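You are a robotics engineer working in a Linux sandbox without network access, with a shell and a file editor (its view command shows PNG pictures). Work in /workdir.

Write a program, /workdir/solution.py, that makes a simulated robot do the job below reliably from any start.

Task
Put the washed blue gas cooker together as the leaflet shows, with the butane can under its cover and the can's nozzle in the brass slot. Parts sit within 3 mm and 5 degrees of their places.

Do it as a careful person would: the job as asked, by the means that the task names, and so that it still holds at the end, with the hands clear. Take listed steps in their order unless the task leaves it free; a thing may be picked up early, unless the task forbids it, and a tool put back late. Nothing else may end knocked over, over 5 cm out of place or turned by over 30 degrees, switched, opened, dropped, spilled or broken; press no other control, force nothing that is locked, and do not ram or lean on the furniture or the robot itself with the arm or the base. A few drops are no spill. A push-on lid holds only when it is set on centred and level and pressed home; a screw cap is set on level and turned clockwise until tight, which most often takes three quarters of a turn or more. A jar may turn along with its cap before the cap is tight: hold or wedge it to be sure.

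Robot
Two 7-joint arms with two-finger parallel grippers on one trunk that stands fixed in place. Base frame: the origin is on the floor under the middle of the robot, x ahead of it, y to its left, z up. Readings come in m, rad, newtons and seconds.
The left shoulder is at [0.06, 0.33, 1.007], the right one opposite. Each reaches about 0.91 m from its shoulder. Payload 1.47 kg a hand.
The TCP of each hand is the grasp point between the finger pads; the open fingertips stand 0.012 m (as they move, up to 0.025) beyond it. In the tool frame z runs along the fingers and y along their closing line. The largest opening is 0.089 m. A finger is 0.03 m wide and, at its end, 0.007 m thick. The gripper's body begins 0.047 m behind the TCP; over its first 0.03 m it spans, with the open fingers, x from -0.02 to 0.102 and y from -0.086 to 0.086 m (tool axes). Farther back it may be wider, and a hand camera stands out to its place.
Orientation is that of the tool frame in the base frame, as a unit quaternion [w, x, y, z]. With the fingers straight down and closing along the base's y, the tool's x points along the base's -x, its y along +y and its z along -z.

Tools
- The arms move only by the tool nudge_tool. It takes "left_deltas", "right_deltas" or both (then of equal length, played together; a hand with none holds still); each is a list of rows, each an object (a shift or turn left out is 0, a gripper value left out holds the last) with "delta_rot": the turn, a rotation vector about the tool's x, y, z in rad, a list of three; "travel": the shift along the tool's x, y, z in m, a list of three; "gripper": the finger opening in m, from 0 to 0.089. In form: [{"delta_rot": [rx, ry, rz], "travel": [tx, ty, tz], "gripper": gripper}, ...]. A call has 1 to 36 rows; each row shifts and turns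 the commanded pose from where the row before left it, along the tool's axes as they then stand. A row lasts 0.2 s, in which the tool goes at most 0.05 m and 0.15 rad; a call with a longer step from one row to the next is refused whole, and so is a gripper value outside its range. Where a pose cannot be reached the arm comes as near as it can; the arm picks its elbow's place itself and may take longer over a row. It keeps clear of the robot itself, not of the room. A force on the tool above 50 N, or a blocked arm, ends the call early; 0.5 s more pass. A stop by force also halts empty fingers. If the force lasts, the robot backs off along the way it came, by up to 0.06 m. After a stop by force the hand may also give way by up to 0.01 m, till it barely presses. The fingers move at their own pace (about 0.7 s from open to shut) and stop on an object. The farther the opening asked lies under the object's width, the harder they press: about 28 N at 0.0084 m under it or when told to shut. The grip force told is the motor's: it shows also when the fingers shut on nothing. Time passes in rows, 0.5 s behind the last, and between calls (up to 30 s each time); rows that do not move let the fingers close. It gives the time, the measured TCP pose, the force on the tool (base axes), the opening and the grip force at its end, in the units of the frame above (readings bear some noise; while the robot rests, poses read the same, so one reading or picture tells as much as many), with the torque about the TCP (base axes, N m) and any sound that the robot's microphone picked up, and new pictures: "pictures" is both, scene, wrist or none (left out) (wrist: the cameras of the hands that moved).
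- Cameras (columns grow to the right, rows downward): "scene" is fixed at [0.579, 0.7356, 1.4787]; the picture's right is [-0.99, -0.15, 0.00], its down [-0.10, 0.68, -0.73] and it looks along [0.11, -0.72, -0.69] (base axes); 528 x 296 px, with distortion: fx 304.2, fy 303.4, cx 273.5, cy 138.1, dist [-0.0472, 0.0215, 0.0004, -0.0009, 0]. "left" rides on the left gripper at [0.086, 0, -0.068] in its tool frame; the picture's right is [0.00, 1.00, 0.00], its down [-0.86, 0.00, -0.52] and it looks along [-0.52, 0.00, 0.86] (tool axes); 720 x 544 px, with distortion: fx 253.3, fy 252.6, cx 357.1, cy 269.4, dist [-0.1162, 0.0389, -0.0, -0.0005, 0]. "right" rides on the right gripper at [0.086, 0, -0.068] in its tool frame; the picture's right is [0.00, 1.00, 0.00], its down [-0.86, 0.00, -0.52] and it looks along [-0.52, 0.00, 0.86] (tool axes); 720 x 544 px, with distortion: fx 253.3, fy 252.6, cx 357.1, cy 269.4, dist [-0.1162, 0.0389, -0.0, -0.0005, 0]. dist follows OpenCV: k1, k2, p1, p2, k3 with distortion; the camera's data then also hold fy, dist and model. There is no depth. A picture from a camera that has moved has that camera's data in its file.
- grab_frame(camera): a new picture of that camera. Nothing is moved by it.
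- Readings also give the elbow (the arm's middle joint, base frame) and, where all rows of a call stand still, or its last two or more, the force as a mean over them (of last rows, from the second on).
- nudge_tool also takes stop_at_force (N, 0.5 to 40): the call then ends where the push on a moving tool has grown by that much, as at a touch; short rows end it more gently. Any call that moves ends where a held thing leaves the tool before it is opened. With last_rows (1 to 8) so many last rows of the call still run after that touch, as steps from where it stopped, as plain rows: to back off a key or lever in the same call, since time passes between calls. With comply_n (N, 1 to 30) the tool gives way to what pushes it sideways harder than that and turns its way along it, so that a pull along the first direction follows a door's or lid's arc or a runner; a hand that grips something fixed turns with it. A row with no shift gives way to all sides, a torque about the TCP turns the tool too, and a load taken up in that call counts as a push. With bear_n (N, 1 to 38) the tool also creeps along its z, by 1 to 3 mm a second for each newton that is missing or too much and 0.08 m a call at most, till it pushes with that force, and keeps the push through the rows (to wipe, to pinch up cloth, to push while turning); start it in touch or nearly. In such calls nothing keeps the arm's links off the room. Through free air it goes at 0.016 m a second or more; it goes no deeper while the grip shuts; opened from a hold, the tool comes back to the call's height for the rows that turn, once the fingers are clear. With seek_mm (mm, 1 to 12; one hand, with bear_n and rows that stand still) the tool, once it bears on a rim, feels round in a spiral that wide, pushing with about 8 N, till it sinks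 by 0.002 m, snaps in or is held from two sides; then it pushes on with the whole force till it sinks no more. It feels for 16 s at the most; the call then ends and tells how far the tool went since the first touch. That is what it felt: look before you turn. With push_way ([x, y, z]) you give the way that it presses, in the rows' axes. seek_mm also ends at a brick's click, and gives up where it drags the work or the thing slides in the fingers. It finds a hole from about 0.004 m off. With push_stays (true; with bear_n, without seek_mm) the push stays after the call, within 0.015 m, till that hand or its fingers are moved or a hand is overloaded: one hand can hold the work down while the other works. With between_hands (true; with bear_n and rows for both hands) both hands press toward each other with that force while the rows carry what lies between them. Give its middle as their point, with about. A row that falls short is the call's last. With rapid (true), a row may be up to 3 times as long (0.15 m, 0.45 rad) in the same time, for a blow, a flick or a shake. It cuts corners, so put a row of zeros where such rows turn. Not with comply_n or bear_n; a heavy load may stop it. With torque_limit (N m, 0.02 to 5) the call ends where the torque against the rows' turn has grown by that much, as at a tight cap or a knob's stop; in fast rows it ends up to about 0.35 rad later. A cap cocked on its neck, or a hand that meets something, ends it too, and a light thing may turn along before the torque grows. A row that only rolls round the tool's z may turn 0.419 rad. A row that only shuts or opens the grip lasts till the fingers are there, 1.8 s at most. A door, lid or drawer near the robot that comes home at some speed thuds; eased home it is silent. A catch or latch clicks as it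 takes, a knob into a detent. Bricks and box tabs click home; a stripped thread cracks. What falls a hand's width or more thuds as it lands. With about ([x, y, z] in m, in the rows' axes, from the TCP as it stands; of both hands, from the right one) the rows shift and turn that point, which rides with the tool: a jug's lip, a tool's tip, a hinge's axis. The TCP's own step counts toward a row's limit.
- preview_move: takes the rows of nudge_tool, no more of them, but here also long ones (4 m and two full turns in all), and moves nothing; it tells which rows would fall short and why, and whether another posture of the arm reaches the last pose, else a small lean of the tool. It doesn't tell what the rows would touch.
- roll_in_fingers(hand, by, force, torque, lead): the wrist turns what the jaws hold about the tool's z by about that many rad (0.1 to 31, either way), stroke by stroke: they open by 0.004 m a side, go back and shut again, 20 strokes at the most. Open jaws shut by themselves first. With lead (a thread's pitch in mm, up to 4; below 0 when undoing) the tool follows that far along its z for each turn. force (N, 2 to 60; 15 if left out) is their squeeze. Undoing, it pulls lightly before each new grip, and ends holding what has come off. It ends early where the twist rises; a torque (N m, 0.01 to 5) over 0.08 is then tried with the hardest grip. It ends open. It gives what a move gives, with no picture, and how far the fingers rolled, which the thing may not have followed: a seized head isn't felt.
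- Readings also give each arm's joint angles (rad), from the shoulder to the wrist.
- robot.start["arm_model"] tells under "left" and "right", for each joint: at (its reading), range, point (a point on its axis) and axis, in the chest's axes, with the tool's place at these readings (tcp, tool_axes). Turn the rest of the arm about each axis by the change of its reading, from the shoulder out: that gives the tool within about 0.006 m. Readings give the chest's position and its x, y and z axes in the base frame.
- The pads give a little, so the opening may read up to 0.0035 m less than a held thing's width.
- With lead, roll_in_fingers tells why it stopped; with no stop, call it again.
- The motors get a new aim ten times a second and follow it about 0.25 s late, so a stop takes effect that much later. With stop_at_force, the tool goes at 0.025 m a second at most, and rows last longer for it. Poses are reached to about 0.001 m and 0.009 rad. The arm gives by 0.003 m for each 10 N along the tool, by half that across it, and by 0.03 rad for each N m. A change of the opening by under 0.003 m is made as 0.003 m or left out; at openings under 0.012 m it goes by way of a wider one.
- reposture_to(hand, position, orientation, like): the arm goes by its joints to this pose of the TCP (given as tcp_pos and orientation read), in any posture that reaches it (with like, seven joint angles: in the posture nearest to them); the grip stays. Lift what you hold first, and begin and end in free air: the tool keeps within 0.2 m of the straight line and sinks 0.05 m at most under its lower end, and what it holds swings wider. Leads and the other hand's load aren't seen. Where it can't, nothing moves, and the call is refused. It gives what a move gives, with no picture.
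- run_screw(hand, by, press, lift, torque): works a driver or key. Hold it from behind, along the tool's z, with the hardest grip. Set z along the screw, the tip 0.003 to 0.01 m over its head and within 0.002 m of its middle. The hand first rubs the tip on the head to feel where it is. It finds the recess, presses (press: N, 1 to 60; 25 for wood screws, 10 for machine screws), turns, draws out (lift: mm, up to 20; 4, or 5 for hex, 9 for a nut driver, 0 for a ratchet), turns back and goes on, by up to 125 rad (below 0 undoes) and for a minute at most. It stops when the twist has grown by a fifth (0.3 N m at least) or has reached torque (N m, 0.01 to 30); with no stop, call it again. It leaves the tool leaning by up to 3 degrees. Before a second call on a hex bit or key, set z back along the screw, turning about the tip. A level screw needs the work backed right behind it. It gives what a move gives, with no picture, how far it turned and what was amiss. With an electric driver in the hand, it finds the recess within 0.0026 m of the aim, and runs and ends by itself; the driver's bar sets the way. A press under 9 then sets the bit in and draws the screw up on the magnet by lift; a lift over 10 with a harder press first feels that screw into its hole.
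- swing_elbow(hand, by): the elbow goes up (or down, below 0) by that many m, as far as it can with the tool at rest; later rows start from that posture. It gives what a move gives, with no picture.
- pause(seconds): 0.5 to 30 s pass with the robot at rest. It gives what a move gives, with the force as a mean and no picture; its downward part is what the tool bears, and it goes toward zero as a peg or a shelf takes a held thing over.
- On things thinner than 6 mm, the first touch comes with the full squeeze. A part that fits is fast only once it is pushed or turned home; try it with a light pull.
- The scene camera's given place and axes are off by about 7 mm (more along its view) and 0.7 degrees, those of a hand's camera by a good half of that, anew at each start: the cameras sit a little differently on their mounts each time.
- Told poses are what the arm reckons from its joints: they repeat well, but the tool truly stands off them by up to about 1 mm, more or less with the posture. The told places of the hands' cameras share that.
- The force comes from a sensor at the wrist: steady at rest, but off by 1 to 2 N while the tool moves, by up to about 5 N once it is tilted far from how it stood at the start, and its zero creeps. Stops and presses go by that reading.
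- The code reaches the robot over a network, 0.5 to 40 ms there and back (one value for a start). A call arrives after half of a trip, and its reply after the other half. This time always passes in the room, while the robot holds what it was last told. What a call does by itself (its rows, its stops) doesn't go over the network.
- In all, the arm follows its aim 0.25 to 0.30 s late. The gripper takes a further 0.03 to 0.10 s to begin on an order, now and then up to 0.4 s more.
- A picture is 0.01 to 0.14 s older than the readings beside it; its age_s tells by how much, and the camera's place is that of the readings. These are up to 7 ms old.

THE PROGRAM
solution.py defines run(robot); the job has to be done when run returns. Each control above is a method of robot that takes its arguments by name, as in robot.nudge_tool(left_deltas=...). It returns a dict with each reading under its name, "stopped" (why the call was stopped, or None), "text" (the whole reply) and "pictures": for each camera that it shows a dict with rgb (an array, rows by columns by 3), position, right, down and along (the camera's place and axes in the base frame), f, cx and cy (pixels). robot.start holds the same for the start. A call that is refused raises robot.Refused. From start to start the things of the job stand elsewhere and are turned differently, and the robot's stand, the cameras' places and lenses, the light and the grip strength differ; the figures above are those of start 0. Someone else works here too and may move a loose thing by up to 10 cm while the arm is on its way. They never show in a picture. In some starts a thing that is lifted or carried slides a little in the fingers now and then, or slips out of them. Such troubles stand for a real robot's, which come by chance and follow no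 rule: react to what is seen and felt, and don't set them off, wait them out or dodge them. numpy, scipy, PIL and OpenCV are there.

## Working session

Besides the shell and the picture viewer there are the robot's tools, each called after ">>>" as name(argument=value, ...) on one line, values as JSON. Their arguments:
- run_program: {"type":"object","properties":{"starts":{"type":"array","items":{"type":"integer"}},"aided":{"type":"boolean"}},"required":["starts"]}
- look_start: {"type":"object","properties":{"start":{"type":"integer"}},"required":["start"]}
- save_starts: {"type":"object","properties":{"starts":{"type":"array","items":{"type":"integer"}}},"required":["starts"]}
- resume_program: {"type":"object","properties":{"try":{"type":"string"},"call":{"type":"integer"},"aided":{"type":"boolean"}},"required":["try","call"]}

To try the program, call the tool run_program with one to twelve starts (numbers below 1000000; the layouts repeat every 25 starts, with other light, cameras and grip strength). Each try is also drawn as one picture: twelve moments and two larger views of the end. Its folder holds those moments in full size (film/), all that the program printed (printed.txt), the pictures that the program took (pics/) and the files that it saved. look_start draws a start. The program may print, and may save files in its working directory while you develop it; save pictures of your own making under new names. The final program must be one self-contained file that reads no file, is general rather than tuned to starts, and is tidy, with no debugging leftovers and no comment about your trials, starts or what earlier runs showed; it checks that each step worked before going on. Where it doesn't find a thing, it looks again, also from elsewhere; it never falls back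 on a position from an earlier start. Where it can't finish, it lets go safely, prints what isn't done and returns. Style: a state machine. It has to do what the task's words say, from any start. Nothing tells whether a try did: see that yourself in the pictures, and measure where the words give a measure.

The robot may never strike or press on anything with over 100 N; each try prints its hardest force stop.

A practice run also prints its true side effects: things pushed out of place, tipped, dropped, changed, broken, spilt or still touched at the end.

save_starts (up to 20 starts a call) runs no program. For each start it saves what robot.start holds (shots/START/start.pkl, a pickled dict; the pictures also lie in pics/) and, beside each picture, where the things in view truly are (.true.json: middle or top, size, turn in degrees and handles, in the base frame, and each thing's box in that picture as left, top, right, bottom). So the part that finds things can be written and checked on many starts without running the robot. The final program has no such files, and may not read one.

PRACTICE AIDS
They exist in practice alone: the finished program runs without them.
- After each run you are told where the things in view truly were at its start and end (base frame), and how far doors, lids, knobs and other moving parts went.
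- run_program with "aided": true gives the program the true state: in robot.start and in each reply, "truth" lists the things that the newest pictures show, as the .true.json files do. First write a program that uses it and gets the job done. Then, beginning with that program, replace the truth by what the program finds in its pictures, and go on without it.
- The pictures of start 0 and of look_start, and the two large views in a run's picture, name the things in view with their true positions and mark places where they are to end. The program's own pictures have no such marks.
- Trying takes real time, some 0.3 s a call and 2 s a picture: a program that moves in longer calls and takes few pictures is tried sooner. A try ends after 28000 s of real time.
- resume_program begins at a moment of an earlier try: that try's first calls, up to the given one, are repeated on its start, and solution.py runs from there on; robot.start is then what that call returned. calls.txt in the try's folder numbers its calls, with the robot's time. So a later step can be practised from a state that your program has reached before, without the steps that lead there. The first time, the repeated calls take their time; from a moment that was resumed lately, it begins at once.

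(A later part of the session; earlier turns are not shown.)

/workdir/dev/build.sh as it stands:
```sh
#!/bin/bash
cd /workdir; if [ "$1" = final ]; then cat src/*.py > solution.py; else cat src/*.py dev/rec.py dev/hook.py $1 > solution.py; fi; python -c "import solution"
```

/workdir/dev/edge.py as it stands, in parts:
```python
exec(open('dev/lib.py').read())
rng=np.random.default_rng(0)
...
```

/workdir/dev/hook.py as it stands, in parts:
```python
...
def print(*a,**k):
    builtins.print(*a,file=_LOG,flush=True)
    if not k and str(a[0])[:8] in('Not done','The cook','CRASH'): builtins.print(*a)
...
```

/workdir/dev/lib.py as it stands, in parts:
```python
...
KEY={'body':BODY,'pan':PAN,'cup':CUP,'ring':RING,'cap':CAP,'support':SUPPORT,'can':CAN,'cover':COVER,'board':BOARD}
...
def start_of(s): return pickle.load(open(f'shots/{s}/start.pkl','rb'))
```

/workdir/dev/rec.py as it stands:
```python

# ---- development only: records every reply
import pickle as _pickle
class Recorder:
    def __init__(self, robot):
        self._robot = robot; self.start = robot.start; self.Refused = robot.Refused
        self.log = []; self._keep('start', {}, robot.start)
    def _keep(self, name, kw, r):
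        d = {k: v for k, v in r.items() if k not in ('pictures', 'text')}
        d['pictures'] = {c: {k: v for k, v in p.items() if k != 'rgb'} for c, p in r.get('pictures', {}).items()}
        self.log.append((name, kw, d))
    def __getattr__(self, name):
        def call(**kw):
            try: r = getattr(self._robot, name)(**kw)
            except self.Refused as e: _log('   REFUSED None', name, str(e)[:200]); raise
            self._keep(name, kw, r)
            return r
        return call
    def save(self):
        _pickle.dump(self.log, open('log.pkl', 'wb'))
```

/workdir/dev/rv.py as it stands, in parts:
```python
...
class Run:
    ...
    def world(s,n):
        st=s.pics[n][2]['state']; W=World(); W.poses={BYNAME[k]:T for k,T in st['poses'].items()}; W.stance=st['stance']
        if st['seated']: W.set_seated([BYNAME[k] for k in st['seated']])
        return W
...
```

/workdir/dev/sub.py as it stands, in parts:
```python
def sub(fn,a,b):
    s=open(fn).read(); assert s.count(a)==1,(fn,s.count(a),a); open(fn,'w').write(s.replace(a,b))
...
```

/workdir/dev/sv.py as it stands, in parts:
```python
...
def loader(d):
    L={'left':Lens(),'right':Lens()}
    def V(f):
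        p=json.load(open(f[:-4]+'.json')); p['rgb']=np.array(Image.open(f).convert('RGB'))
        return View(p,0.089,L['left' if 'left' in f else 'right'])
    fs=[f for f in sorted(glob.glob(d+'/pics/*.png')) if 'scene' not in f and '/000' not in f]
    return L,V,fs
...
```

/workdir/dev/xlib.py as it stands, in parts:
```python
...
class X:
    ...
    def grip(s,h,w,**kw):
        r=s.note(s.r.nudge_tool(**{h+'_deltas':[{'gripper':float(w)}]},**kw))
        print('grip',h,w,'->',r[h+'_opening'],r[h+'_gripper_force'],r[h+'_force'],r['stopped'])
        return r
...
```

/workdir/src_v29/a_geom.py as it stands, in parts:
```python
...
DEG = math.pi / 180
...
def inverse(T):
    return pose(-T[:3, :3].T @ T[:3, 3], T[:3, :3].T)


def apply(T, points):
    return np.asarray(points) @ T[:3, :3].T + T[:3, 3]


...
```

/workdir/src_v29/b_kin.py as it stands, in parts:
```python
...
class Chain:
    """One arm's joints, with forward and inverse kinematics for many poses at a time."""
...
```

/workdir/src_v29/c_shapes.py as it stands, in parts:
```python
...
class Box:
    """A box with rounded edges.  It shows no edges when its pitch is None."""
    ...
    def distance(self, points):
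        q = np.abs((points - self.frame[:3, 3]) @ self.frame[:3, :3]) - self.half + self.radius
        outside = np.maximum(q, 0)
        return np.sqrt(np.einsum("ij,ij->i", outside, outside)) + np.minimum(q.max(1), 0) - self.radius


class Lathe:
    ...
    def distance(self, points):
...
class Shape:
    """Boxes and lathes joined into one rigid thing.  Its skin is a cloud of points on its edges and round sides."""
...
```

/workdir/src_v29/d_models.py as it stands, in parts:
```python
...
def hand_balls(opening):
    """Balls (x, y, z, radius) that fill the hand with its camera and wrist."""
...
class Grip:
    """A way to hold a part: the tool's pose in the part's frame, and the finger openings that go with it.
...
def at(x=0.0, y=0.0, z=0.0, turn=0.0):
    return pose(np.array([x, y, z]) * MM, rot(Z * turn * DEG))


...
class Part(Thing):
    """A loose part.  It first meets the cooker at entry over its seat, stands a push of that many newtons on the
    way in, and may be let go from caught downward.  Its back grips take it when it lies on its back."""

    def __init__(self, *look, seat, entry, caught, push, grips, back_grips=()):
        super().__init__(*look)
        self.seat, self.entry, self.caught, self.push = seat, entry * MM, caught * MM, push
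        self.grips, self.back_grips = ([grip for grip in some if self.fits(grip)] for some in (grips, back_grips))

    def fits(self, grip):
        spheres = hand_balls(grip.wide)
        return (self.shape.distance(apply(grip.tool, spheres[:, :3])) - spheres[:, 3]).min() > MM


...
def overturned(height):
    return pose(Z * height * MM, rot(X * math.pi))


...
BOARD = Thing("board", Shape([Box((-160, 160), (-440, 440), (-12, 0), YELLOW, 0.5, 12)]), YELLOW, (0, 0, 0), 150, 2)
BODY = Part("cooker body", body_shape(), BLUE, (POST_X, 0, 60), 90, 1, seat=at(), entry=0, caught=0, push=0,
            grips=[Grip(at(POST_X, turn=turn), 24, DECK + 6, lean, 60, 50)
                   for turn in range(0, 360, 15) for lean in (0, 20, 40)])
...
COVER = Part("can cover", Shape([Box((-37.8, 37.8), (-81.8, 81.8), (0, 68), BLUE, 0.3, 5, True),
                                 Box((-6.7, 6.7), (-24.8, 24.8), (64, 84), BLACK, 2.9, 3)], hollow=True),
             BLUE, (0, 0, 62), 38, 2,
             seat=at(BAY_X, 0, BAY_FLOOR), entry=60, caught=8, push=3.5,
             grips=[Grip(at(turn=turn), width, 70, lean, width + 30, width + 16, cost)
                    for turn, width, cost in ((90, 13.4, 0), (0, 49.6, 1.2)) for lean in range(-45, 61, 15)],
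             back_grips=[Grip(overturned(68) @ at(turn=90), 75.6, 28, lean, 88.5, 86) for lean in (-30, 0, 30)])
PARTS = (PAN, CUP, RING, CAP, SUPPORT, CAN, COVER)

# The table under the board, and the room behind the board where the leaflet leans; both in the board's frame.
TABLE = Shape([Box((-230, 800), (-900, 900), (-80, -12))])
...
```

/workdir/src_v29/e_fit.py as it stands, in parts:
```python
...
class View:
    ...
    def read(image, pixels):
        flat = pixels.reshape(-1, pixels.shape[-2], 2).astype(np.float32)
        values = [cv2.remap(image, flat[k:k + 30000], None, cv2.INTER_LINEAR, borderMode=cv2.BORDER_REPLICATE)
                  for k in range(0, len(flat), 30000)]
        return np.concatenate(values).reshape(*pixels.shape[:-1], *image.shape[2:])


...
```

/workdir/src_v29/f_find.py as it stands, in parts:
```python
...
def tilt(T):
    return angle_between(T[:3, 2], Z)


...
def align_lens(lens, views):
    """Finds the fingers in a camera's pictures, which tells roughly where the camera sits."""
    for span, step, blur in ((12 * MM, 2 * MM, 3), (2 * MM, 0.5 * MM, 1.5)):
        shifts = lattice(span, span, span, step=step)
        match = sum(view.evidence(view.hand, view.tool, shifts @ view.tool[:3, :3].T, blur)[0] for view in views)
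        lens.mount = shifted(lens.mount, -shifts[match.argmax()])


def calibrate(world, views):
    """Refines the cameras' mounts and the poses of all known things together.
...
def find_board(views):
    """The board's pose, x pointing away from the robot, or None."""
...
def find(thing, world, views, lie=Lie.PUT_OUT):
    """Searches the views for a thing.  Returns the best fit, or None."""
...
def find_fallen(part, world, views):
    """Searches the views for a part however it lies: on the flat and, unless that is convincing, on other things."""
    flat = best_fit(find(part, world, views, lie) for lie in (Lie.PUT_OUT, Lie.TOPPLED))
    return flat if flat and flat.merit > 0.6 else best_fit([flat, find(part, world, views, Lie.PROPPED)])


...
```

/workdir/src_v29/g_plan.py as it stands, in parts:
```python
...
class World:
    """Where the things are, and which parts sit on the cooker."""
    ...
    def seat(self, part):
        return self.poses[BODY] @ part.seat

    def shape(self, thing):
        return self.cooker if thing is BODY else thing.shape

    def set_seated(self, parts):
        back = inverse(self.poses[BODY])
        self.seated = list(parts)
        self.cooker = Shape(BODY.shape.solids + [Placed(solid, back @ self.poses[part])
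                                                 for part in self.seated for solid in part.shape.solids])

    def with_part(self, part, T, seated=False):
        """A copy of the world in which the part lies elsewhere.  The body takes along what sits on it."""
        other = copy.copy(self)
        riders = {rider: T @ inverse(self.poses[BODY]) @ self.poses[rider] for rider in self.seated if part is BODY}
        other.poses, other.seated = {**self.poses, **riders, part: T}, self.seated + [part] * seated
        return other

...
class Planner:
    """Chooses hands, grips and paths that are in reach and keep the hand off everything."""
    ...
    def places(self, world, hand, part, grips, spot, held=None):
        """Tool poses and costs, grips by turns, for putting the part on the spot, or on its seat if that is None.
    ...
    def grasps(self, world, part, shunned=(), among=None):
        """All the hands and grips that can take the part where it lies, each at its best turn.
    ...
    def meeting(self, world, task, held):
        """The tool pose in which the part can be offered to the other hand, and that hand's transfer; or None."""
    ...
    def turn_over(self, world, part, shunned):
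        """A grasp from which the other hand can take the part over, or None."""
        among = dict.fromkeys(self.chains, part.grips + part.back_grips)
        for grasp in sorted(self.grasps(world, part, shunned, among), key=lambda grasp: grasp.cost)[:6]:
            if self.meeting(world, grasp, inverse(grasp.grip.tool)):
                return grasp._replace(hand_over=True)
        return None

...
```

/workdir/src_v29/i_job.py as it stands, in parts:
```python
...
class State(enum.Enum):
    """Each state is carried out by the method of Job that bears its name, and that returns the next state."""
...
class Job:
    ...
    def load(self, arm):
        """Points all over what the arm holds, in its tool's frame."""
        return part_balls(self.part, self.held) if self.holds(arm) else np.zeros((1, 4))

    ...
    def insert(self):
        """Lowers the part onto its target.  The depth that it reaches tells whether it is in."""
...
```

View /tmp/m1.png

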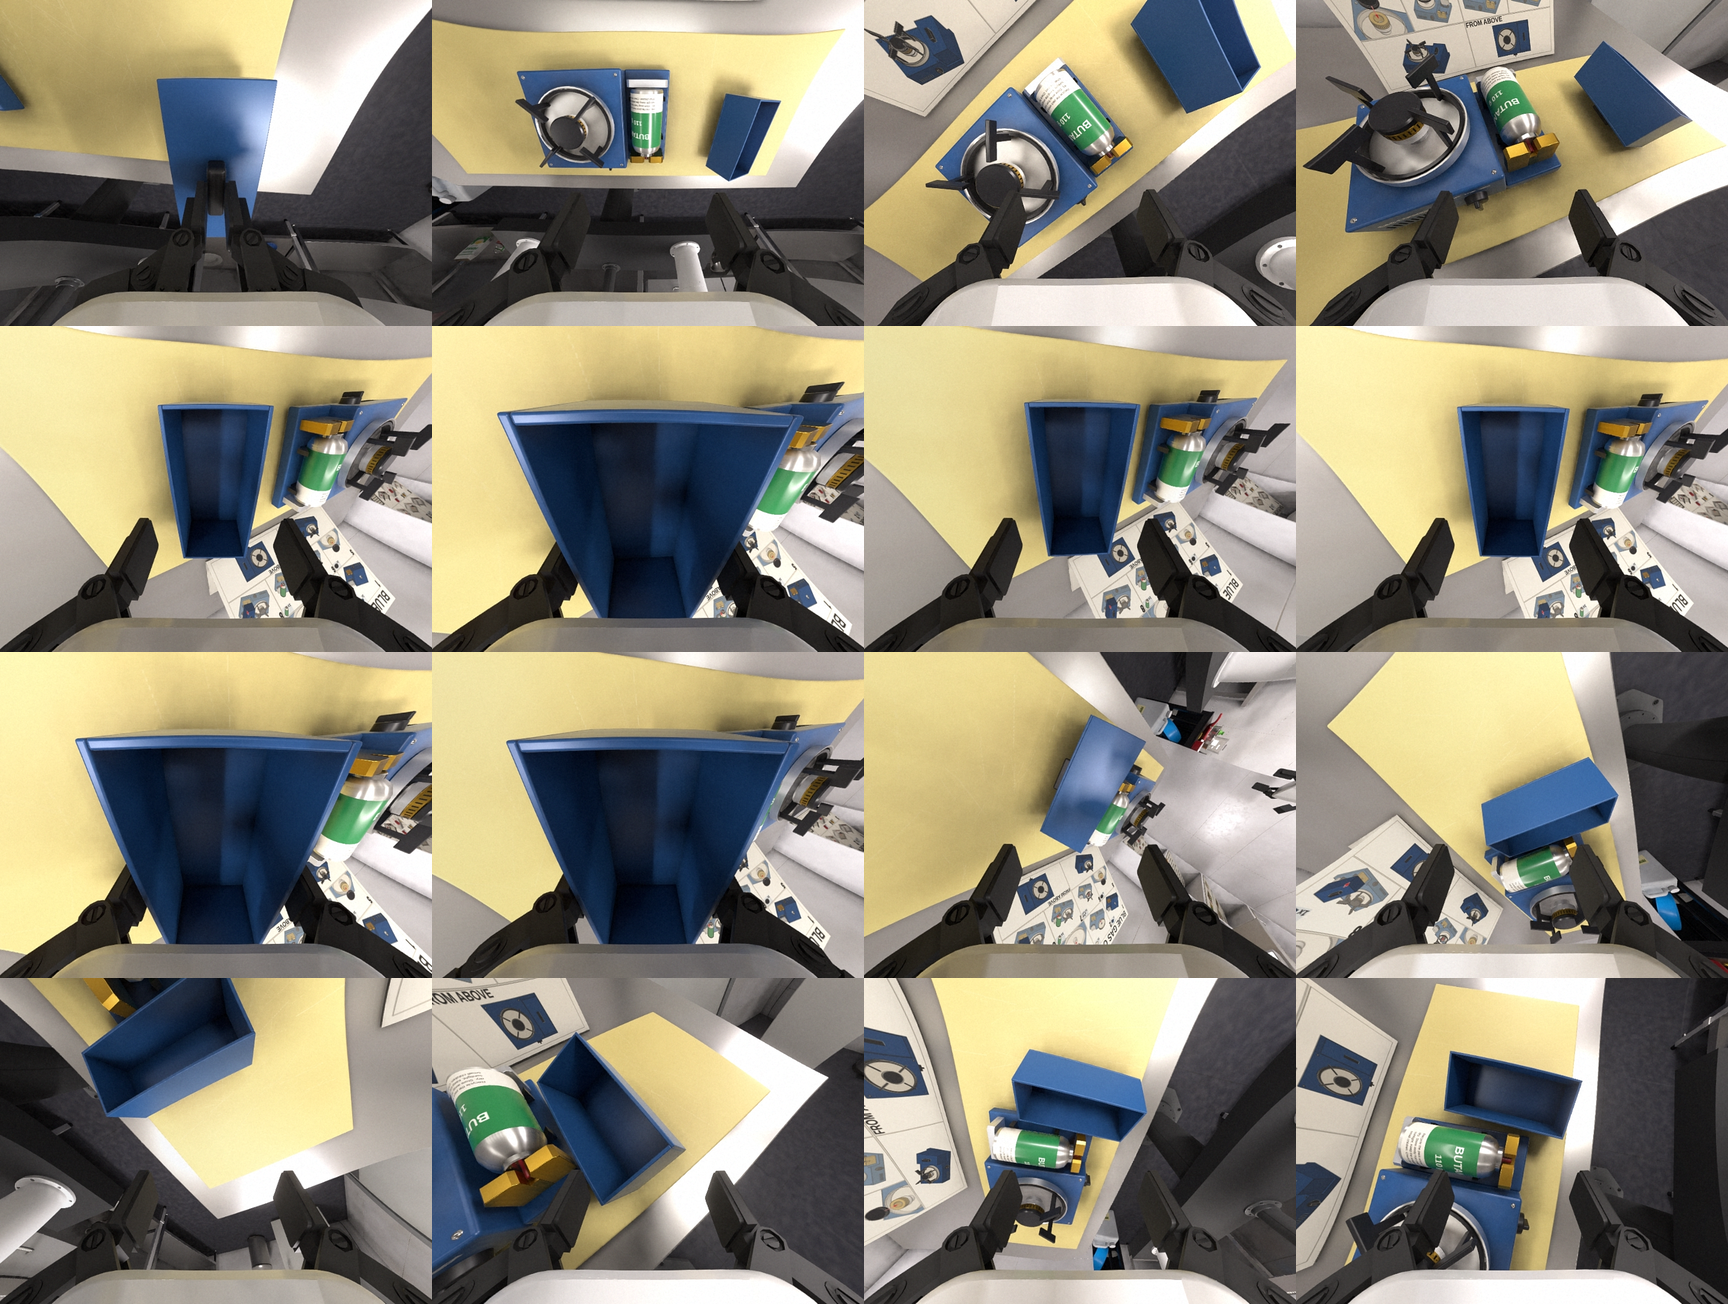

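```bash
cd /workdir && cat src/c_shapes.py; cat > dev/r47.py <<'E'
exec(open('dev/sv.py').read())
d='runs/049_start2147'
L,V,fs=loader(d); views=[V(f) for f in fs[:6]]
align_lens(L['left'],views[:3]); align_lens(L['right'],views[3:])
W=World(); W.poses[BOARD]=find_board(views)
W.poses[BODY]=find(BODY,W,views).pose; calibrate(W,views); W.stance=W.poses[BODY]
for p in PARTS[:-1]: W.poses[p]=W.seat(p)
W.set_seated(PARTS[:-1]); out=[]
for ns in (('319_right','325_left','338_left'),('384_right','387_right','393_right'),('400_right','403_right','410_right')):
    vs=[V(f'{d}/pics/{n}.png') for n in ns]
    t0=time.time(); f=find_fallen(COVER,W,vs)
    print(time.time()-t0,f and (f.merit,f.score,apply(f.pose,COVER.shape.middle),tilt(f.pose)/DEG),flush=True); out.append(f.pose)
pickle.dump(({k.name:T for k,T in W.poses.items()},{h:l.mount for h,l in L.items()},out),open('cache/r47.pkl','wb'))
E
time python3 dev/r47.py
```

```text
# ------------------------------------------------------------------------------------------------ shapes
# A shape gives the distance of points from its surface, and samples along its edges.  A sample is one row:
# a point on the core of a rounded edge, the edge's direction, the normals of its two faces, its radius,
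# its colour, and whether it shows also where both faces are seen.  Shapes are written down in millimetres.

ANY, BLUE, BRASS, BLACK, SILVER, GREEN, YELLOW = range(7)
POINT, ALONG, FACE_A, FACE_B, RADIUS, COLOUR, CREASE = slice(0, 3), slice(3, 6), slice(6, 9), slice(9, 12), 12, 13, 14


def samples(points, along, face_a, face_b, radius, colour, crease):
    rows = np.empty((len(points), 15))
    rows[:, POINT], rows[:, ALONG], rows[:, FACE_A], rows[:, FACE_B] = points, along, face_a, face_b
    rows[:, RADIUS:] = radius, colour, crease
    return rows


def spread(start, end, pitch):
    count = max(1, int(round(np.linalg.norm(np.subtract(end, start)) / pitch)))
    return start + np.subtract(end, start) * ((np.arange(count) + 0.5) / count)[:, None]


class Box:
    """A box with rounded edges.  It shows no edges when its pitch is None."""

    def __init__(self, xs, ys, zs, colour=ANY, radius=0.0, pitch=None, crease=False, frame=None):
        low, high = np.array([xs, ys, zs], float).T * MM
        self.frame = (np.eye(4) if frame is None else frame) @ pose((low + high) / 2)
        self.half, self.radius, self.colour = np.abs(high - low) / 2, radius * MM, colour
        self.corners = apply(self.frame, np.array(list(itertools.product((-1, 1), repeat=3))) * self.half)
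        rows = [np.empty((0, 15))]
        core, R = self.half - self.radius, self.frame[:3, :3]
        for k, sa, sb in itertools.product(range(3) if pitch else (), (-1, 1), (-1, 1)):
            a, b = np.eye(3)[(k + 1) % 3] * sa, np.eye(3)[(k + 2) % 3] * sb
            reach = np.eye(3)[k] * max(core[k] - MM, 0)
            points = apply(self.frame, spread(core * (a + b) - reach, core * (a + b) + reach, pitch * MM))
            rows.append(samples(points, R[:, k], R @ a, R @ b, self.radius, colour, crease))
        self.edges = np.vstack(rows)

    def distance(self, points):
        q = np.abs((points - self.frame[:3, 3]) @ self.frame[:3, :3]) - self.half + self.radius
        outside = np.maximum(q, 0)
        return np.sqrt(np.einsum("ij,ij->i", outside, outside)) + np.minimum(q.max(1), 0) - self.radius


class Lathe:
    """A solid of revolution about z.  Its profile runs anticlockwise through (r, z[, radius[, crease]])."""

    CELL = 0.5 * MM

    def __init__(self, profile, colour, pitch=3.0, centre=(0, 0)):
        table = np.array([(*row, 0, 0)[:4] for row in profile], float) * [MM, MM, MM, 1]
        self.outline, self.colour, self.centre = table[:, :2], colour, np.array([*centre, 0.0]) * MM
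        sides = np.roll(self.outline, -1, 0) - self.outline
        normals = unit(sides[:, ::-1] * [1, -1])
        rows = []
        for (r, z, radius, crease), before, after, side in zip(table, np.roll(normals, 1, 0), normals, sides):
            convex = before[0] * after[1] - before[1] * after[0] > 1e-6
            if r > 0 and (convex or crease):
                core = np.array([r, z]) - radius * (before + after) / (1 + before @ after)
                count = int(np.clip(2 * math.pi * r / (pitch * MM), 12, 120))
                a = (np.arange(count) + 0.5) * 2 * math.pi / count
                out = np.c_[np.cos(a), np.sin(a), 0 * a]
                rows.append(samples(self.centre + out * core[0] + Z * core[1], np.cross(Z, out),
                                    out * before[0] + Z * before[1], out * after[0] + Z * after[1],
                                    radius, colour, crease))
            if after[0] > 0.999 and side[1] > 4 * MM:
                points = self.centre + spread(Z * (z + MM), Z * (z + side[1] - MM), pitch * MM)
                rows += [samples(points, Z * sign, 0, 0, r, colour, 0) for sign in (-1, 1)]
        self.edges = np.vstack(rows)
        r, low, high = self.outline[:, 0].max(), self.outline[:, 1].min(), self.outline[:, 1].max()
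        self.corners = self.centre + np.array(list(itertools.product((-r, r), (-r, r), (low, high))))
        self.origin = np.array([0, low - 0.02])
        self.table = None

    def tabulate(self):
        outline = self.outline
        if outline[:, 0].min() <= 0:
            outline = np.where(outline <= [0, -np.inf], [-1, 0] + outline * [0, 1], outline)
        contour = (outline / MM).astype(np.float32)
        rs, zs = (np.arange(a, b + 0.02, self.CELL) / MM for a, b in zip(self.origin, self.outline.max(0)))
        return np.array([[-cv2.pointPolygonTest(contour, (r, z), True) * MM for z in zs] for r in rs])

    def distance(self, points):
        if self.table is None:
            self.table = self.tabulate()
        p = points - self.centre
        cell = (np.stack([np.hypot(p[:, 0], p[:, 1]), p[:, 2]]) - self.origin[:, None]) / self.CELL
        inside = np.clip(cell, 0, np.array(self.table.shape)[:, None] - 1)
        near = ndimage.map_coordinates(self.table, inside, order=1)
        beyond = np.hypot(*(cell - inside)) * self.CELL
        return np.where(beyond > 0, np.hypot(near, beyond), near)


class Placed:
    """A solid moved to another pose."""

    def __init__(self, solid, T):
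        self.solid, self.back, self.corners, self.edges = solid, inverse(T), apply(T, solid.corners), solid.edges.copy()
        self.edges[:, POINT] = apply(T, solid.edges[:, POINT])
        for direction in (ALONG, FACE_A, FACE_B):
            self.edges[:, direction] = solid.edges[:, direction] @ T[:3, :3].T

    def distance(self, points):
        return self.solid.distance(apply(self.back, points))


class Shape:
    """Boxes and lathes joined into one rigid thing.  Its skin is a cloud of points on its edges and round sides."""

    def __init__(self, solids, hollow=False):
        self.solids, self.hollow = solids, hollow
        corners = np.vstack([s.corners for s in solids])
        self.low, self.high = corners.min(0), corners.max(0)
        self.middle, self.reach = (self.low + self.high) / 2, np.linalg.norm(self.high - self.low) / 2
        edges = []
        for solid in solids:
            rows = solid.edges
            surface = rows[:, POINT] + unit(rows[:, FACE_A] + rows[:, FACE_B]) * rows[:, RADIUS, None]
            for other in solids:
                if other is not solid and len(rows):
                    free = other.distance(surface) > 0.3 * MM
                    rows, surface = rows[free], surface[free]
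            edges.append(rows)
        self.edges = rows = np.vstack(edges)
        outward = unit(rows[:, FACE_A] + rows[:, FACE_B])
        rims, rods = outward.any(1), rows[~outward.any(1)][::6]
        spokes = unit(np.cross(rods[:, ALONG], (0.6, 0.7, 0.1))) * rods[:, RADIUS, None]
        round_sides = [rods[:, POINT] + spokes * math.cos(a) + np.cross(rods[:, ALONG], spokes) * math.sin(a)
                       for a in np.arange(12) * 30 * DEG]
        self.skin = np.vstack([(rows[:, POINT] + outward * rows[:, RADIUS, None])[rims], *round_sides])

    def shell(self):
        """A cloud of points all over its faces, close under their surface.  A hollow shape has no underside."""
        points = self.middle + lattice(*(self.high - self.middle), step=2.8 * MM)
        points = points[points[:, 2] >= self.low[2] + 3 * MM * self.hollow]
        return points[np.abs(self.distance(points) + 1.5 * MM) < 1.5 * MM]

    def distance(self, points):
        return np.min([solid.distance(points) for solid in self.solids], 0)

    def hides(self, points, eye):
        """Which points the shape hides from the eye; all in the shape's own frame."""
        ray = eye - points
        length = np.linalg.norm(ray, axis=1)
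        ray /= length[:, None]
        hidden = np.zeros(len(points), bool)
        inverse_ray = 1 / np.where(np.abs(ray) < 1e-9, 1e-9, ray)
        for solid in self.solids:
            ends = (np.array([solid.corners.min(0), solid.corners.max(0)])[:, None] - points) * inverse_ray
            t, leave = np.maximum(ends.min(0).max(1), 1.5 * MM), np.minimum(ends.max(0).min(1), length)
            live = np.flatnonzero((t < leave) & ~hidden)
            for _ in range(30):
                if not len(live):
                    break
                d = solid.distance(points[live] + ray[live] * t[live, None])
                hidden[live[d < -0.15 * MM]] = True
                t[live] += np.maximum(d, 0.9 * MM)
                live = live[~hidden[live] & (t[live] < leave[live])]
        return hidden


def visible_edges(rows, eye):
    """The samples that show from the eye: their rows, surface points, outward normals, and which are outlines."""
    along = rows[:, ALONG]
    sight = eye - rows[:, POINT]
    sight -= along * (sight * along).sum(1, keepdims=True)
    span = np.linalg.norm(sight, axis=1)
    sight /= span[:, None]
    radius = rows[:, RADIUS]
    lean = np.minimum(radius / span, 0.99)
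    a, b = ((rows[:, face] * sight).sum(1) - lean for face in (FACE_A, FACE_B))
    middle = rows[:, FACE_A] + rows[:, FACE_B]
    rod = ~middle.any(1)
    out = np.cross(along, sight)
    out *= np.where(rod | ((out * middle).sum(1) >= 0), 1, -1)[:, None]
    outline = rod | (a * b < 0)
    crease = ~outline & (a > 0) & (rows[:, CREASE] > 0)
    normal = np.where(outline[:, None], out * np.sqrt(1 - lean ** 2)[:, None] + sight * lean[:, None], unit(middle))
    keep = outline | crease
    return rows[keep], (rows[:, POINT] + normal * radius[:, None])[keep], out[keep], outline[keep]
117.83439373970032 (np.float64(0.637870716586974), np.float64(0.8385161941660817), array([ 0.585, -0.353,  0.791]), 152.33318451851318)
63.78685975074768 (np.float64(0.6224815287408163), np.float64(0.8197717023154578), array([ 0.555, -0.26 ,  0.793]), 152.62033112635723)
85.5335750579834 (np.float64(0.6411661615432009), np.float64(0.8465705740711964), array([ 0.555, -0.26 ,  0.793]), 152.72686866845092)
real	4m33.023s
user	4m34.785s
sys	0m0.924s
```

View /workdir/runs/049_start2147/pics/368_right.png

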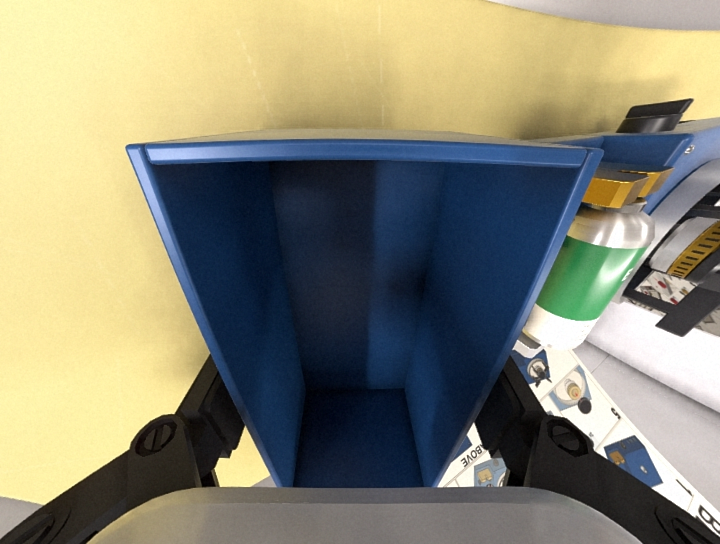

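```bash
cd /workdir && python - <<'E'
import sys; sys.path.insert(0,'dev')
from sub import sub
sub('src/d_models.py','''    way in, and may be let go from caught downward.  Its back grips take it when it lies on its back."""
''','''    way in, and may be let go from caught downward.  Its back grips take it when it lies on its back; if it is hollow,
    a finger may then reach inside."""
''')
sub('src/d_models.py','''        self.grips, self.back_grips = ([grip for grip in some if self.fits(grip)] for some in (grips, back_grips))
''','''        self.grips = [grip for grip in grips if self.fits(grip)]
        self.back_grips = [grip for grip in back_grips if self.shape.hollow or self.fits(grip)]
''')
sub('src/d_models.py','''             back_grips=[Grip(overturned(68) @ at(turn=90), 75.6, 28, lean, 88.5, 86) for lean in (-30, 0, 30)])
''','''             back_grips=[Grip(overturned(68) @ at(turn=90), 75.6, 28, lean, 88.5, 86) for lean in (-30, 0, 30)]
             + [Grip(overturned(68) @ wall @ at(turn=turn), 3, 44, lean, 28, 22)
                for wall in (at(x=36.3, turn=90), at(y=80.3)) for turn in (0, 180) for lean in (-30, 0, 30)])
''')
E
cat > dev/r47b.py <<'E'
exec(open('dev/lib.py').read())
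walls=Shape([Box((-37.8,37.8),(-81.8,81.8),(65,68)),Box((-6.7,6.7),(-24.8,24.8),(64,84))]+[Box((s*34.8,s*37.8),(-81.8,81.8),(0,68)) for s in(-1,1)]+[Box((-37.8,37.8),(s*78.8,s*81.8),(0,68)) for s in(-1,1)])
print('room to the walls',[round(1000*(walls.distance(apply(g.tool,hand_balls(g.wide)[:,:3]))-hand_balls(g.wide)[:,3]).min(),1) for g in COVER.back_grips])
poses,m,out=pickle.load(open('cache/r47.pkl','rb')); by={t.name:t for t in KEY.values()}
W=World(); W.poses={by[k]:T for k,T in poses.items()}; W.stance=W.poses[BODY]; W.set_seated(PARTS[:-1])
st=start_of(22); P=Planner({h:Chain(st,h) for h in('left','right')})
for T in out[:2]:
    V=W.with_part(COVER,T); t0=time.time()
    gs=sorted(P.grasps(V,COVER,(),dict.fromkeys(P.chains,COVER.grips+COVER.back_grips)),key=lambda g:g.cost)
    print([(g.hand[0],(COVER.grips+COVER.back_grips).index(g.grip)-len(COVER.grips),round(g.cost,1)) for g in gs])
    t=P.turn_over(V,COVER,()); print(t and (t.hand,COVER.back_grips.index(t.grip),t.cost),time.time()-t0)
    o,k=P.meeting(V,t,inverse(t.grip.tool)); print('offer',o[:3,3],o[:3,2],'cost',k.cost)
E
python3 dev/r47b.py; awk 'length>120' src/*.py
```

```text
room to the walls [np.float64(6.4), np.float64(6.4), np.float64(6.4), np.float64(12.5), np.float64(12.5), np.float64(12.5), np.float64(12.5), np.float64(12.5), np.float64(12.5), np.float64(12.5), np.float64(12.5), np.float64(12.5), np.float64(12.5), np.float64(12.5), np.float64(12.5)]
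[('r', 10, np.float64(0.0)), ('r', 13, np.float64(0.0)), ('r', 7, np.float64(0.0)), ('r', 1, np.float64(0.0)), ('r', 4, np.float64(0.0)), ('r', 12, np.float64(0.4)), ('r', 11, np.float64(0.4)), ('r', 9, np.float64(0.4)), ('r', 14, np.float64(0.4)), ('r', 5, np.float64(0.4)), ('r', 6, np.float64(0.4)), ('r', 8, np.float64(0.4)), ('r', 3, np.float64(0.4)), ('r', 2, np.float64(0.4)), ('r', 0, np.float64(0.4))]
('right', 10, np.float64(9.573454502498299e-05)) 1.7196767330169678
offer [0.532 0.146 0.892] [ 0.433  0.75  -0.5  ] cost 4.841041531445671
[('r', 10, np.float64(0.0)), ('r', 13, np.float64(0.0)), ('r', 4, np.float64(0.0)), ('r', 7, np.float64(0.0)), ('l', 13, np.float64(0.0)), ('l', 10, np.float64(0.0)), ('r', 14, np.float64(0.4)), ('r', 9, np.float64(0.4)), ('r', 12, np.float64(0.4)), ('r', 11, np.float64(0.4)), ('r', 8, np.float64(0.4)), ('r', 3, np.float64(0.4)), ('l', 11, np.float64(0.5)), ('l', 3, np.float64(0.5)), ('l', 8, np.float64(0.5)), ('l', 7, np.float64(0.5)), ('l', 4, np.float64(0.5)), ('r', 6, np.float64(1.1)), ('r', 5, np.float64(1.2))]
('right', 10, np.float64(3.918193286349787e-05)) 1.8355252742767334
offer [0.532 0.146 0.892] [ 0.433  0.75  -0.5  ] cost 4.841041531445671
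```

```bash
cd /workdir && cat >> dev/r47b.py <<'E'
for g in gs[:14]:
    t0=time.time(); mt=P.meeting(V,g,inverse(g.grip.tool))
    print(g.hand,COVER.back_grips.index(g.grip),round(g.cost,1),mt and (mt[0][:3,3],mt[0][:3,2],round(mt[1].cost,1),COVER.grips.index(mt[1].grip)),round(time.time()-t0,1))
for h in P.chains: print(h,P.places(V,h,COVER,COVER.grips,None)[1].min(1).round(1))
g=g._replace(hand='right',grip=COVER.back_grips[1]); mt=P.meeting(V,g,inverse(g.grip.tool)); print('outer',mt[0][:3,3],mt[1].cost)
E
python3 dev/r47b.py | tail -17
```

```text
right 10 0.0 (array([0.532, 0.146, 0.892]), array([ 0.433,  0.75 , -0.5  ]), np.float64(4.8), 5) 1.4
right 13 0.0 (array([0.532, 0.146, 0.892]), array([ 0.433,  0.75 , -0.5  ]), np.float64(4.8), 5) 1.4
right 4 0.0 (array([ 0.532, -0.294,  0.892]), array([ 0.,  1., -0.]), np.float64(4.8), 1) 1.3
right 7 0.0 (array([ 0.532, -0.294,  0.892]), array([ 0.,  1., -0.]), np.float64(4.8), 1) 1.3
left 13 0.0 (array([0.532, 0.146, 0.892]), array([-0.5  , -0.866, -0.   ]), np.float64(4.5), 2) 1.4
left 10 0.0 (array([0.532, 0.146, 0.892]), array([ 0., -1., -0.]), np.float64(4.6), 4) 1.4
right 14 0.4 (array([ 0.532, -0.294,  0.892]), array([-0.433,  0.75 , -0.5  ]), np.float64(4.8), 5) 1.4
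right 9 0.4 (array([ 0.532, -0.294,  0.892]), array([-0.433,  0.75 , -0.5  ]), np.float64(4.8), 5) 1.4
right 12 0.4 (array([ 0.532, -0.294,  0.892]), array([ 0.,  1., -0.]), np.float64(4.8), 5) 1.5
right 11 0.4 (array([ 0.532, -0.294,  0.892]), array([ 0.,  1., -0.]), np.float64(4.8), 5) 1.4
right 8 0.4 (array([ 0.532, -0.294,  0.892]), array([ 0.5  ,  0.866, -0.   ]), np.float64(4.9), 1) 1.3
right 3 0.4 (array([0.532, 0.146, 0.892]), array([ 0.433,  0.75 , -0.5  ]), np.float64(4.8), 5) 1.3
left 11 0.5 (array([0.532, 0.146, 0.892]), array([ 0., -1., -0.]), np.float64(4.5), 3) 1.5
left 3 0.5 (array([0.532, 0.146, 0.892]), array([ 0., -1., -0.]), np.float64(4.5), 3) 1.4
left [0.  0.  1.8 inf 1.7 0.  0.  0.1 inf 0.  inf inf inf 0.  0.  inf]
right [0. 0. 0. 0. 0. 0. 0. 0. 0. 0. 0. 0. 0. 0. 0. 0.]
outer [ 0.532 -0.294  0.892] 4.895333964436194
```

```bash
cd /workdir && cat dev/x_askew.py dev/hook.py; dev/build.sh; tail -3 solution.py; sed -n 1,40p dev/exp_cover.py
```

```text
# ---- practice rig: sets parts down askew on the cooker, and then forgets where they are
_insert0 = Job.insert
_done = set()
def _insert(self):
    arm, part = self.arm, self.part
    seed = int(abs(arm.robot.start['left_tcp_pos'][0] * 1e4 + arm.robot.start['right_tcp_pos'][1] * 1e5)) + int(arm.robot.start['pictures']['left']['f'] * 100)
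    chosen = np.random.default_rng(seed).choice(4, 2, replace=False)
    chosen = [(PAN, SUPPORT, CAN, COVER)[k] for k in chosen] + [(CUP, RING, CAP)[seed % 3]]
    if part in _done or part not in chosen or self.task.spot is not None:
        return _insert0(self)
    _done.add(part)
    rng = np.random.default_rng(seed + PARTS.index(part))
    way = unit((self.origin - self.target)[:3, 3] * [1, 1, 0])
    way = rot(Z * rng.uniform(-0.5, 0.5)) @ way * (rng.uniform(0.02, 0.09) if part.shape.reach < 0.05 else rng.uniform(0.04, 0.14))
    top = self.world.poses[BODY][2, 3] + (0.14 if SUPPORT in self.world.seated else 0.115) - lowest(part, self.target)
    arm.follow([self.tool_at(top), self.tool_at(top, way)], 0.01, stop_at_force=8)
    arm.follow([self.tool_at(-0.09, way)], 0.004, stop_at_force=3)
    arm.follow([shifted(arm.pose, Z * 0.006)], 0.004)
    _log('   RIG let go', part.name, way / MM, 'at', apply(arm.pose @ self.held, part.shape.middle) / MM)
    self.lose_part()
    arm.set_fingers(self.task.grip.wide)
    self.withdraw(arm, 0.08)
    return State.RECOVER
Job.insert = _insert

# ---- development only
import time as _time, traceback
_LOG=open('dev.log','w'); _TRUTH={}
def _log(*a): builtins.print(*a,file=_LOG,flush=True)
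np.set_printoptions(precision=1,suppress=True,linewidth=200)
_NAMES={BODY:'blue cooker body',PAN:'round drip pan',SUPPORT:'black pan support',CUP:'silver burner cup',RING:'brass flame ring',CAP:'black burner cap',CAN:'green butane can',COVER:'blue can cover'}
def _err(th,T):
    t=_TRUTH.get(_NAMES.get(th))
    if t is None: return ''
    c=apply(T,th.shape.middle if th is not BODY else [0,-0.009,0.0413]); d=(c-t['centre'])/MM
    return f"err{d} yaw{wrap(heading(T)-t['yaw']*DEG,th.period)/DEG if not th.round else 0:.1f} tilt{tilt(T)/DEG:.1f}/{t['tilt']}"
class _Rec(Recorder):
    def _keep(self,name,kw,r):
        super()._keep(name,kw,r)
        if r.get('truth') and r.get('pictures'): _TRUTH.clear(); _TRUTH.update({t['name']:t for t in r['truth']})
        n=len(self.log)-1
        if name=='preview_move':
            for k,v in r.items():
                if 'short' in k and v: _log('   preview short',str(v)[:150])
        elif name=="reposture_to" and n>16: _log(f"   #{n} hop",r["stopped"] or "")
        elif r.get('stopped'):
            h='left' if 'left_deltas' in kw else 'right'
            _log(f"   #{n} {'SLIP' if 'left the tool' in r['stopped'] else 'touch' if 'as was asked' in r['stopped'] else r['stopped'][:170]} z{r[h+'_tcp_pos'][2]*1000:.1f} F{np.array(r[h+'_force'])} open{r[h+'_opening']*1000:.1f}")
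_refind,_fit_held,_find=refind,fit_held,find
def refind(th,w,v):
    f=_refind(th,w,v); _log('   refind',th.name,f and f'm{f.merit:.2f} s{f.seen:.0f} moved{(f.pose-w.poses[th])[:3,3]/MM if th in w.poses else 0} {_err(th,f.pose)}'); return f
def find(th,w,v,*a,**k):
    f=_find(th,w,v,*a,**k); _log('   find',th.name,a,f and f'm{f.merit:.2f} s{f.seen:.0f} at{f.pose[:3,3]*1000} {_err(th,f.pose)}'); return f
_fit_pose=fit_pose; _fit_cooker=fit_cooker
def fit_cooker(w,v):
    f=_fit_cooker(w,v); _log('   cooker',f'sc{f.score:.2f} s{f.seen:.0f} moved{(f.pose-w.poses[BODY])[:3,3]/MM} {_err(BODY,f.pose)}'); return f
def fit_pose(*a,**k):
    f=_fit_pose(*a,**k)
    if len(a)>4 and a[4]==(8,4,2): _log(f'   there{" DAZZLED"*f.dazzled} sc{f.score:.2f} s{f.seen:.0f} d{(f.pose-a[1])[:3,3]/MM}')
    return f
def fit_held(p,held,w,v):
    f=_fit_held(p,held,w,v); o=offset_from(inverse(v.tool)@f.pose,held)
    _log('   held',f'{"DAZZLED "*f.dazzled}m{f.merit:.2f} s{f.seen:.0f} change{o[:3]/MM}{o[3:]/DEG} {_err(p,f.pose)}'); return f
class _Job(Job):
    def carry_out(self,state):
        t=self.task; r=self.arms['left'].robot; t0=_time.process_time()
        _log(f"#{len(r.log)-1} {state.name}",*([t.part.name,t.hand,f'cost{t.cost:.1f} lean{angle_between(-t.pick[:3,2],Z)/DEG:.0f} spot={t.spot is not None}'] if state is State.APPROACH else []))
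        try: s=super().carry_out(state)
        except Setback as e: raise
        except Exception: _log(traceback.format_exc()); print('CRASH'); raise
        if state is State.GRASP: _log(f'   opening {self.arm.opening*1000:.1f} miss{(self.arm.pose-t.pick)[:3,3]/MM}')
        if state is State.INSERT and self.held is not None: _log(f"   at{(self.arm.pose-self.tool_at(0))[:3,3]/MM} F{np.array(self.arm.reply[t.hand+'_force'])}")
        if state is State.SURVEY and BOARD in self.world.poses:
            _log('   board',self.world.poses[BOARD][:3,3]*1000,*[(a.lens.mount-NOMINAL_MOUNT)[:3,3]/MM for a in self.arms.values()])
        return s
    def glide(self,arm,goal,joints,beside=()):
        ok=super().glide(arm,goal,joints,beside)
        if not ok: _log('   GLIDE FAILED None',arm.hand,arm.pose[:3,3]*1000,goal[:3,3]*1000,arm.joints,joints)
        return ok
    def look(self,arm):
        v=super().look(arm); r=arm.robot
        r.log[-1][2]['state']=dict(mount=arm.lens.mount.copy(),poses={t.name:T for t,T in self.world.poses.items()},seated=[t.name for t in self.world.seated],stance=self.world.stance,held=self.held,part=self.task and self.task.part.name)
        return v
    def seating_error(self,part,views):
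        f,e=super().seating_error(part,views); B=self.world.poses[BODY]
        _log(f"   seating {part.name} e{e:.2f} m{f.merit:.2f} s{f.seen:.0f} off{B[:3,:3].T@(apply(f.pose,part.shape.middle)-apply(self.world.seat(part),part.shape.middle))/MM} {_err(part,f.pose)}"); return f,e
import builtins
def print(*a,**k):
    builtins.print(*a,file=_LOG,flush=True)
    if not k and str(a[0])[:8] in('Not done','The cook','CRASH'): builtins.print(*a)
def run(robot):
    robot=_Rec(robot)
    try: _Job(robot).run()
    except Exception: _log(traceback.format_exc()); print('CRASH')
    finally: robot.save()
    try: _Job(robot).run()
    except Exception: _log(traceback.format_exc()); print('CRASH')
    finally: robot.save()

def _insert(self):
    if self.part is not COVER or self.task.spot is not None: return Job.insert(self)
    s=Job.insert(self)
    if s is not State.RELEASE: return s
    arm=self.arm; B=self.world.poses[BODY][:3,:3]
    def settle():
        arm.follow([shifted(arm.aim,-Z*0.012)],TOUCH_STEP,stop_at_force=12); arm.rest()
    settle(); home=shifted(self.tool_at(0),(arm.pose-self.tool_at(0))[:3,3])
    for push in (3.5,7,11):
        for dx,dy in ((0,2.5),(0,-2.5),(0,4.5),(0,-4.5),(2.5,0),(-3.5,2)):
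            d=B@np.array([dx,dy,0])*MM
            arm.follow([shifted(home,Z*0.055),shifted(home,Z*0.055+d)],NEAR_STEP,stop_at_force=15)
            arm.follow([shifted(home,Z*0.05+d)],NEAR_STEP)
            arm.follow([shifted(home,-Z*0.003+d)],TOUCH_STEP,stop_at_force=push); arm.rest()
            h=(arm.pose-home)[2,3]/MM
            r=arm.robot.nudge_tool(**{arm.hand+'_deltas':[{}]*2},pictures='wrist')
            _log(f'EXP push{push} d({dx},{dy}) height {h:.1f} F{B.T@arm.force} T{B.T@np.array(r[arm.hand+"_ft_torque"])*10} tilt',_TRUTH.get(_NAMES[COVER],{}).get('tilt'),_TRUTH.get(_NAMES[BODY]))
            if h>10:
                arm.follow([shifted(arm.aim,Z*0.006),shifted(home,Z*0.052)],NEAR_STEP)
            else: arm.follow([shifted(home,Z*(h*MM+0.004))],NEAR_STEP)
            arm.follow([shifted(home,-Z*0.004)],TOUCH_STEP,stop_at_force=12); arm.rest()
            _log(f'   reset height {(arm.pose-home)[2,3]/MM:.1f}')
    return State.RELEASE
_Job.insert=_insert
```

>>> run_program(starts=[2147], aided=true)

```text
start 2147: the program ran to its end; ended at 595 s after 340 calls; force stops 0; side effects: none; picture: runs/050_start2147/film.png
truly, at the start (base frame, m): blue cooker body middle [0.602, -0.074, 0.793], turned -90.0 degrees; round drip pan middle [0.686, 0.161, 0.76], turned -90.0 degrees; black pan support middle [0.681, -0.309, 0.78], turned -90.0 degrees; silver burner cup middle [0.436, 0.129, 0.758], turned -150.0 degrees; brass flame ring middle [0.542, 0.287, 0.76], turned 11.0 degrees; black burner cap middle [0.68, 0.289, 0.759], turned 81.0 degrees; green butane can middle [0.474, -0.26, 0.82], turned -74.0 degrees; blue can cover middle [0.495, -0.453, 0.794], turned 96.0 degrees; yellow prep board middle [0.611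, -0.074, 0.746], turned -90.0 degrees
truly, at the end (base frame, m): blue cooker body middle [0.602, -0.074, 0.793], turned -90.0 degrees; round drip pan middle [0.611, -0.032, 0.826], turned -107.0 degrees; black pan support middle [0.611, -0.032, 0.849], turned 0.0 degrees; silver burner cup middle [0.611, -0.032, 0.833], turned 164.0 degrees; brass flame ring middle [0.61, -0.032, 0.847], turned -10.0 degrees; black burner cap middle [0.61, -0.032, 0.857], turned 76.0 degrees; green butane can middle [0.607, -0.161, 0.81], turned 90.0 degrees; blue can cover middle [0.611, -0.162, 0.82], turned 90.0 degrees
The cooker is put together.
```

```bash
cd /workdir; grep -n "butane can is in place" runs/050_start2147/dev.log; awk '/butane can is in place/{f=1} f' runs/050_start2147/dev.log | cut -c1-170
```

```text
185:The butane can is in place.
The butane can is in place.
#257 PLAN
#257 APPROACH can cover right cost0.0 lean0 spot=False
   #261 hop 
   refind can cover m0.80 s166 moved[-1.   0.2 -0. ] err[-1.9 -0.5 -0.5] yaw-0.3 tilt0.0/0
#266 GRASP
   there sc0.92 s138 d[-0.1  0.2 -0.2]
   opening 14.1 miss[ 0.3 -0.7  0.7]
#273 LIFT
   held m0.74 s138 change[ 0.2 -0.1 -0.6][ 0.2 -0.9 -0.2] err[-0.6  0.1  0.1] yaw-0.2 tilt0.9/0
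#277 CARRY
   #279 SLIP z929.4 F[ 0.9 -0.1 -0.1] open0.0
Setback in CARRY: the part has left the hand.
#279 RECOVER
#285 PLAN
#285 SEARCH
   seating can cover e1.30 m0.38 s298 off[ 3.1 -1.9 -0. ] err[ 28.5 190.3  27.2] yaw-3.9 tilt0.1/0
   find can cover (<Lie.PUT_OUT: 0>,) m0.78 s435 at[ 579.9 -354.9  751.5] err[-0.1  0.1 -0.5] yaw-0.4 tilt0.0/0
   find can cover (<Lie.TOPPLED: 1>,) m0.78 s435 at[ 579.9 -354.9  751.5] err[-0.1  0.1 -0.5] yaw-0.4 tilt0.0/0
#294 PLAN
#294 APPROACH can cover right cost0.0 lean0 spot=False
   refind can cover m0.84 s166 moved[-0.7 -0.1 -0. ] err[-0.8  0.1 -0.5] yaw-0.4 tilt0.0/0
#297 GRASP
   there sc0.91 s136 d[-0.4  0.1 -0.1]
   opening 14.1 miss[-0.2 -0.1 -0.2]
#304 LIFT
   held m0.72 s138 change[-0.6 -0.  -0.1][-0.1 -1.  -0.2] err[-0.6  0.   0.1] yaw-0.2 tilt1.1/0
#306 CARRY
   held m0.67 s104 change[-0.  -0.  -0.3][ 0.   0.  -0.1] err[-1.2  0.2 -0.4] yaw0.2 tilt0.1/1
   cooker sc0.82 s524 moved[-0.5 -0.1 -0.7] err[-0.9 -0.   0. ] yaw0.1 tilt0.0/0
#310 ALIGN
   held m0.69 s138 change[-0. -0.  0.][-0.  -0.1  0.1] err[-0.7  0.3 -0.8] yaw0.1 tilt0.0/1
   cooker sc0.83 s536 moved[ 0.2 -0.1 -0.1] err[-0.6 -0.2 -0. ] yaw0.1 tilt0.0/0
#312 INSERT
   #315 touch z916.3 F[ 0.2 -0.4 -1.6] open14.1
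   #318 touch z871.3 F[-0.3  0.  -0.1] open14.1
   at[-0.2 -0.3 -0.6] F[-0.3  0.  -0.1]
#318 RELEASE
#323 INSPECT
   cooker sc0.82 s588 moved[-0.2  0.3 -0. ] err[-0.8  0.1 -0. ] yaw0.1 tilt0.0/0
   refind cooker body m0.78 s588 moved[-0.2  0.3 -0. ] err[-0.8  0.1 -0. ] yaw0.1 tilt0.0/0
   seating can cover e0.17 m0.84 s166 off[ 0.5  0.  -0. ] err[-0.7 -0.1  0.3] yaw0.0 tilt0.0/0
The can cover is in place.
#324 PLAN
#324 REVIEW
   #331 hop 
   cooker sc0.83 s1360 moved[ 0.6 -0.1 -0.2] err[-0.2 -0.  -0.2] yaw0.1 tilt0.1/0
   refind cooker body m0.82 s1360 moved[ 0.6 -0.1 -0.2] err[-0.2 -0.  -0.2] yaw0.1 tilt0.1/0
   seating pan support e0.17 m0.80 s617 off[ 0.2 -0.4 -0. ] err[-0.7 -0.   0.3] yaw0.1 tilt0.1/0
   seating black cap e0.88 m0.78 s204 off[-0.3 -1.2  2.2] err[-0.4  0.4  0.4] yaw0.0 tilt1.9/0
   seating can cover e0.14 m0.86 s235 off[ 0.4 -0.1 -0. ] err[-0.3 -0.2 -0. ] yaw-0.1 tilt0.1/0
   #338 hop 
The cooker is put together.
```

```bash
cd /workdir && python3 - <<'E'
import pickle
poses,m,out=pickle.load(open('cache/r47.pkl','rb'))
open('dev/x_r47.py','w').write(f'''
def _survey(self):
    by={{t.name:t for t in (BOARD,BODY,*PARTS)}}
    self.world.poses={{by[k]:np.array(T) for k,T in { {k:T.tolist() for k,T in poses.items()} }.items()}}
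    self.world.stance=self.world.poses[BODY]; self.world.set_seated(PARTS[:-1])
    for h,T in { {h:T.tolist() for h,T in m.items()} }.items(): self.arms[h].lens.mount=np.array(T)
    self.missing={{COVER:np.array([0.555,-0.28,0.77])}}; self.grasps[COVER]=2
    return State.PLAN
Job.survey=_survey
''')
E
dev/build.sh dev/x_r47.py
```

```text
(no output)
```

>>> resume_program(try="049_start2147", call=349, aided=true)

```text
start 2147: the program ran to its end; ended at 846 s after 85 calls; force stops 0; side effects: none; picture: runs/051_start2147/film.png
truly, at the start (base frame, m): blue cooker body middle [0.602, -0.074, 0.793], turned -90.0 degrees; round drip pan middle [0.686, 0.161, 0.76], turned -90.0 degrees; black pan support middle [0.681, -0.309, 0.78], turned -90.0 degrees; silver burner cup middle [0.436, 0.129, 0.758], turned -150.0 degrees; brass flame ring middle [0.542, 0.287, 0.76], turned 11.0 degrees; black burner cap middle [0.68, 0.289, 0.759], turned 81.0 degrees; green butane can middle [0.474, -0.26, 0.82], turned -74.0 degrees; blue can cover middle [0.495, -0.453, 0.794], turned 96.0 degrees; yellow prep board middle [0.611, -0.074, 0.746], turned -90.0 degrees
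truly, at the end (base frame, m): blue cooker body middle [0.602, -0.074, 0.793], turned -90.0 degrees; round drip pan middle [0.611, -0.032, 0.826], turned -102.0 degrees; black pan support middle [0.611, -0.032, 0.849], turned 0.0 degrees; silver burner cup middle [0.611, -0.032, 0.833], turned 164.0 degrees; brass flame ring middle [0.611, -0.032, 0.847], turned -6.0 degrees; black burner cap middle [0.611, -0.032, 0.857], turned 62.0 degrees; blue can cover middle [0.612, -0.161, 0.82], turned -90.0 degrees
The cooker is put together.
```

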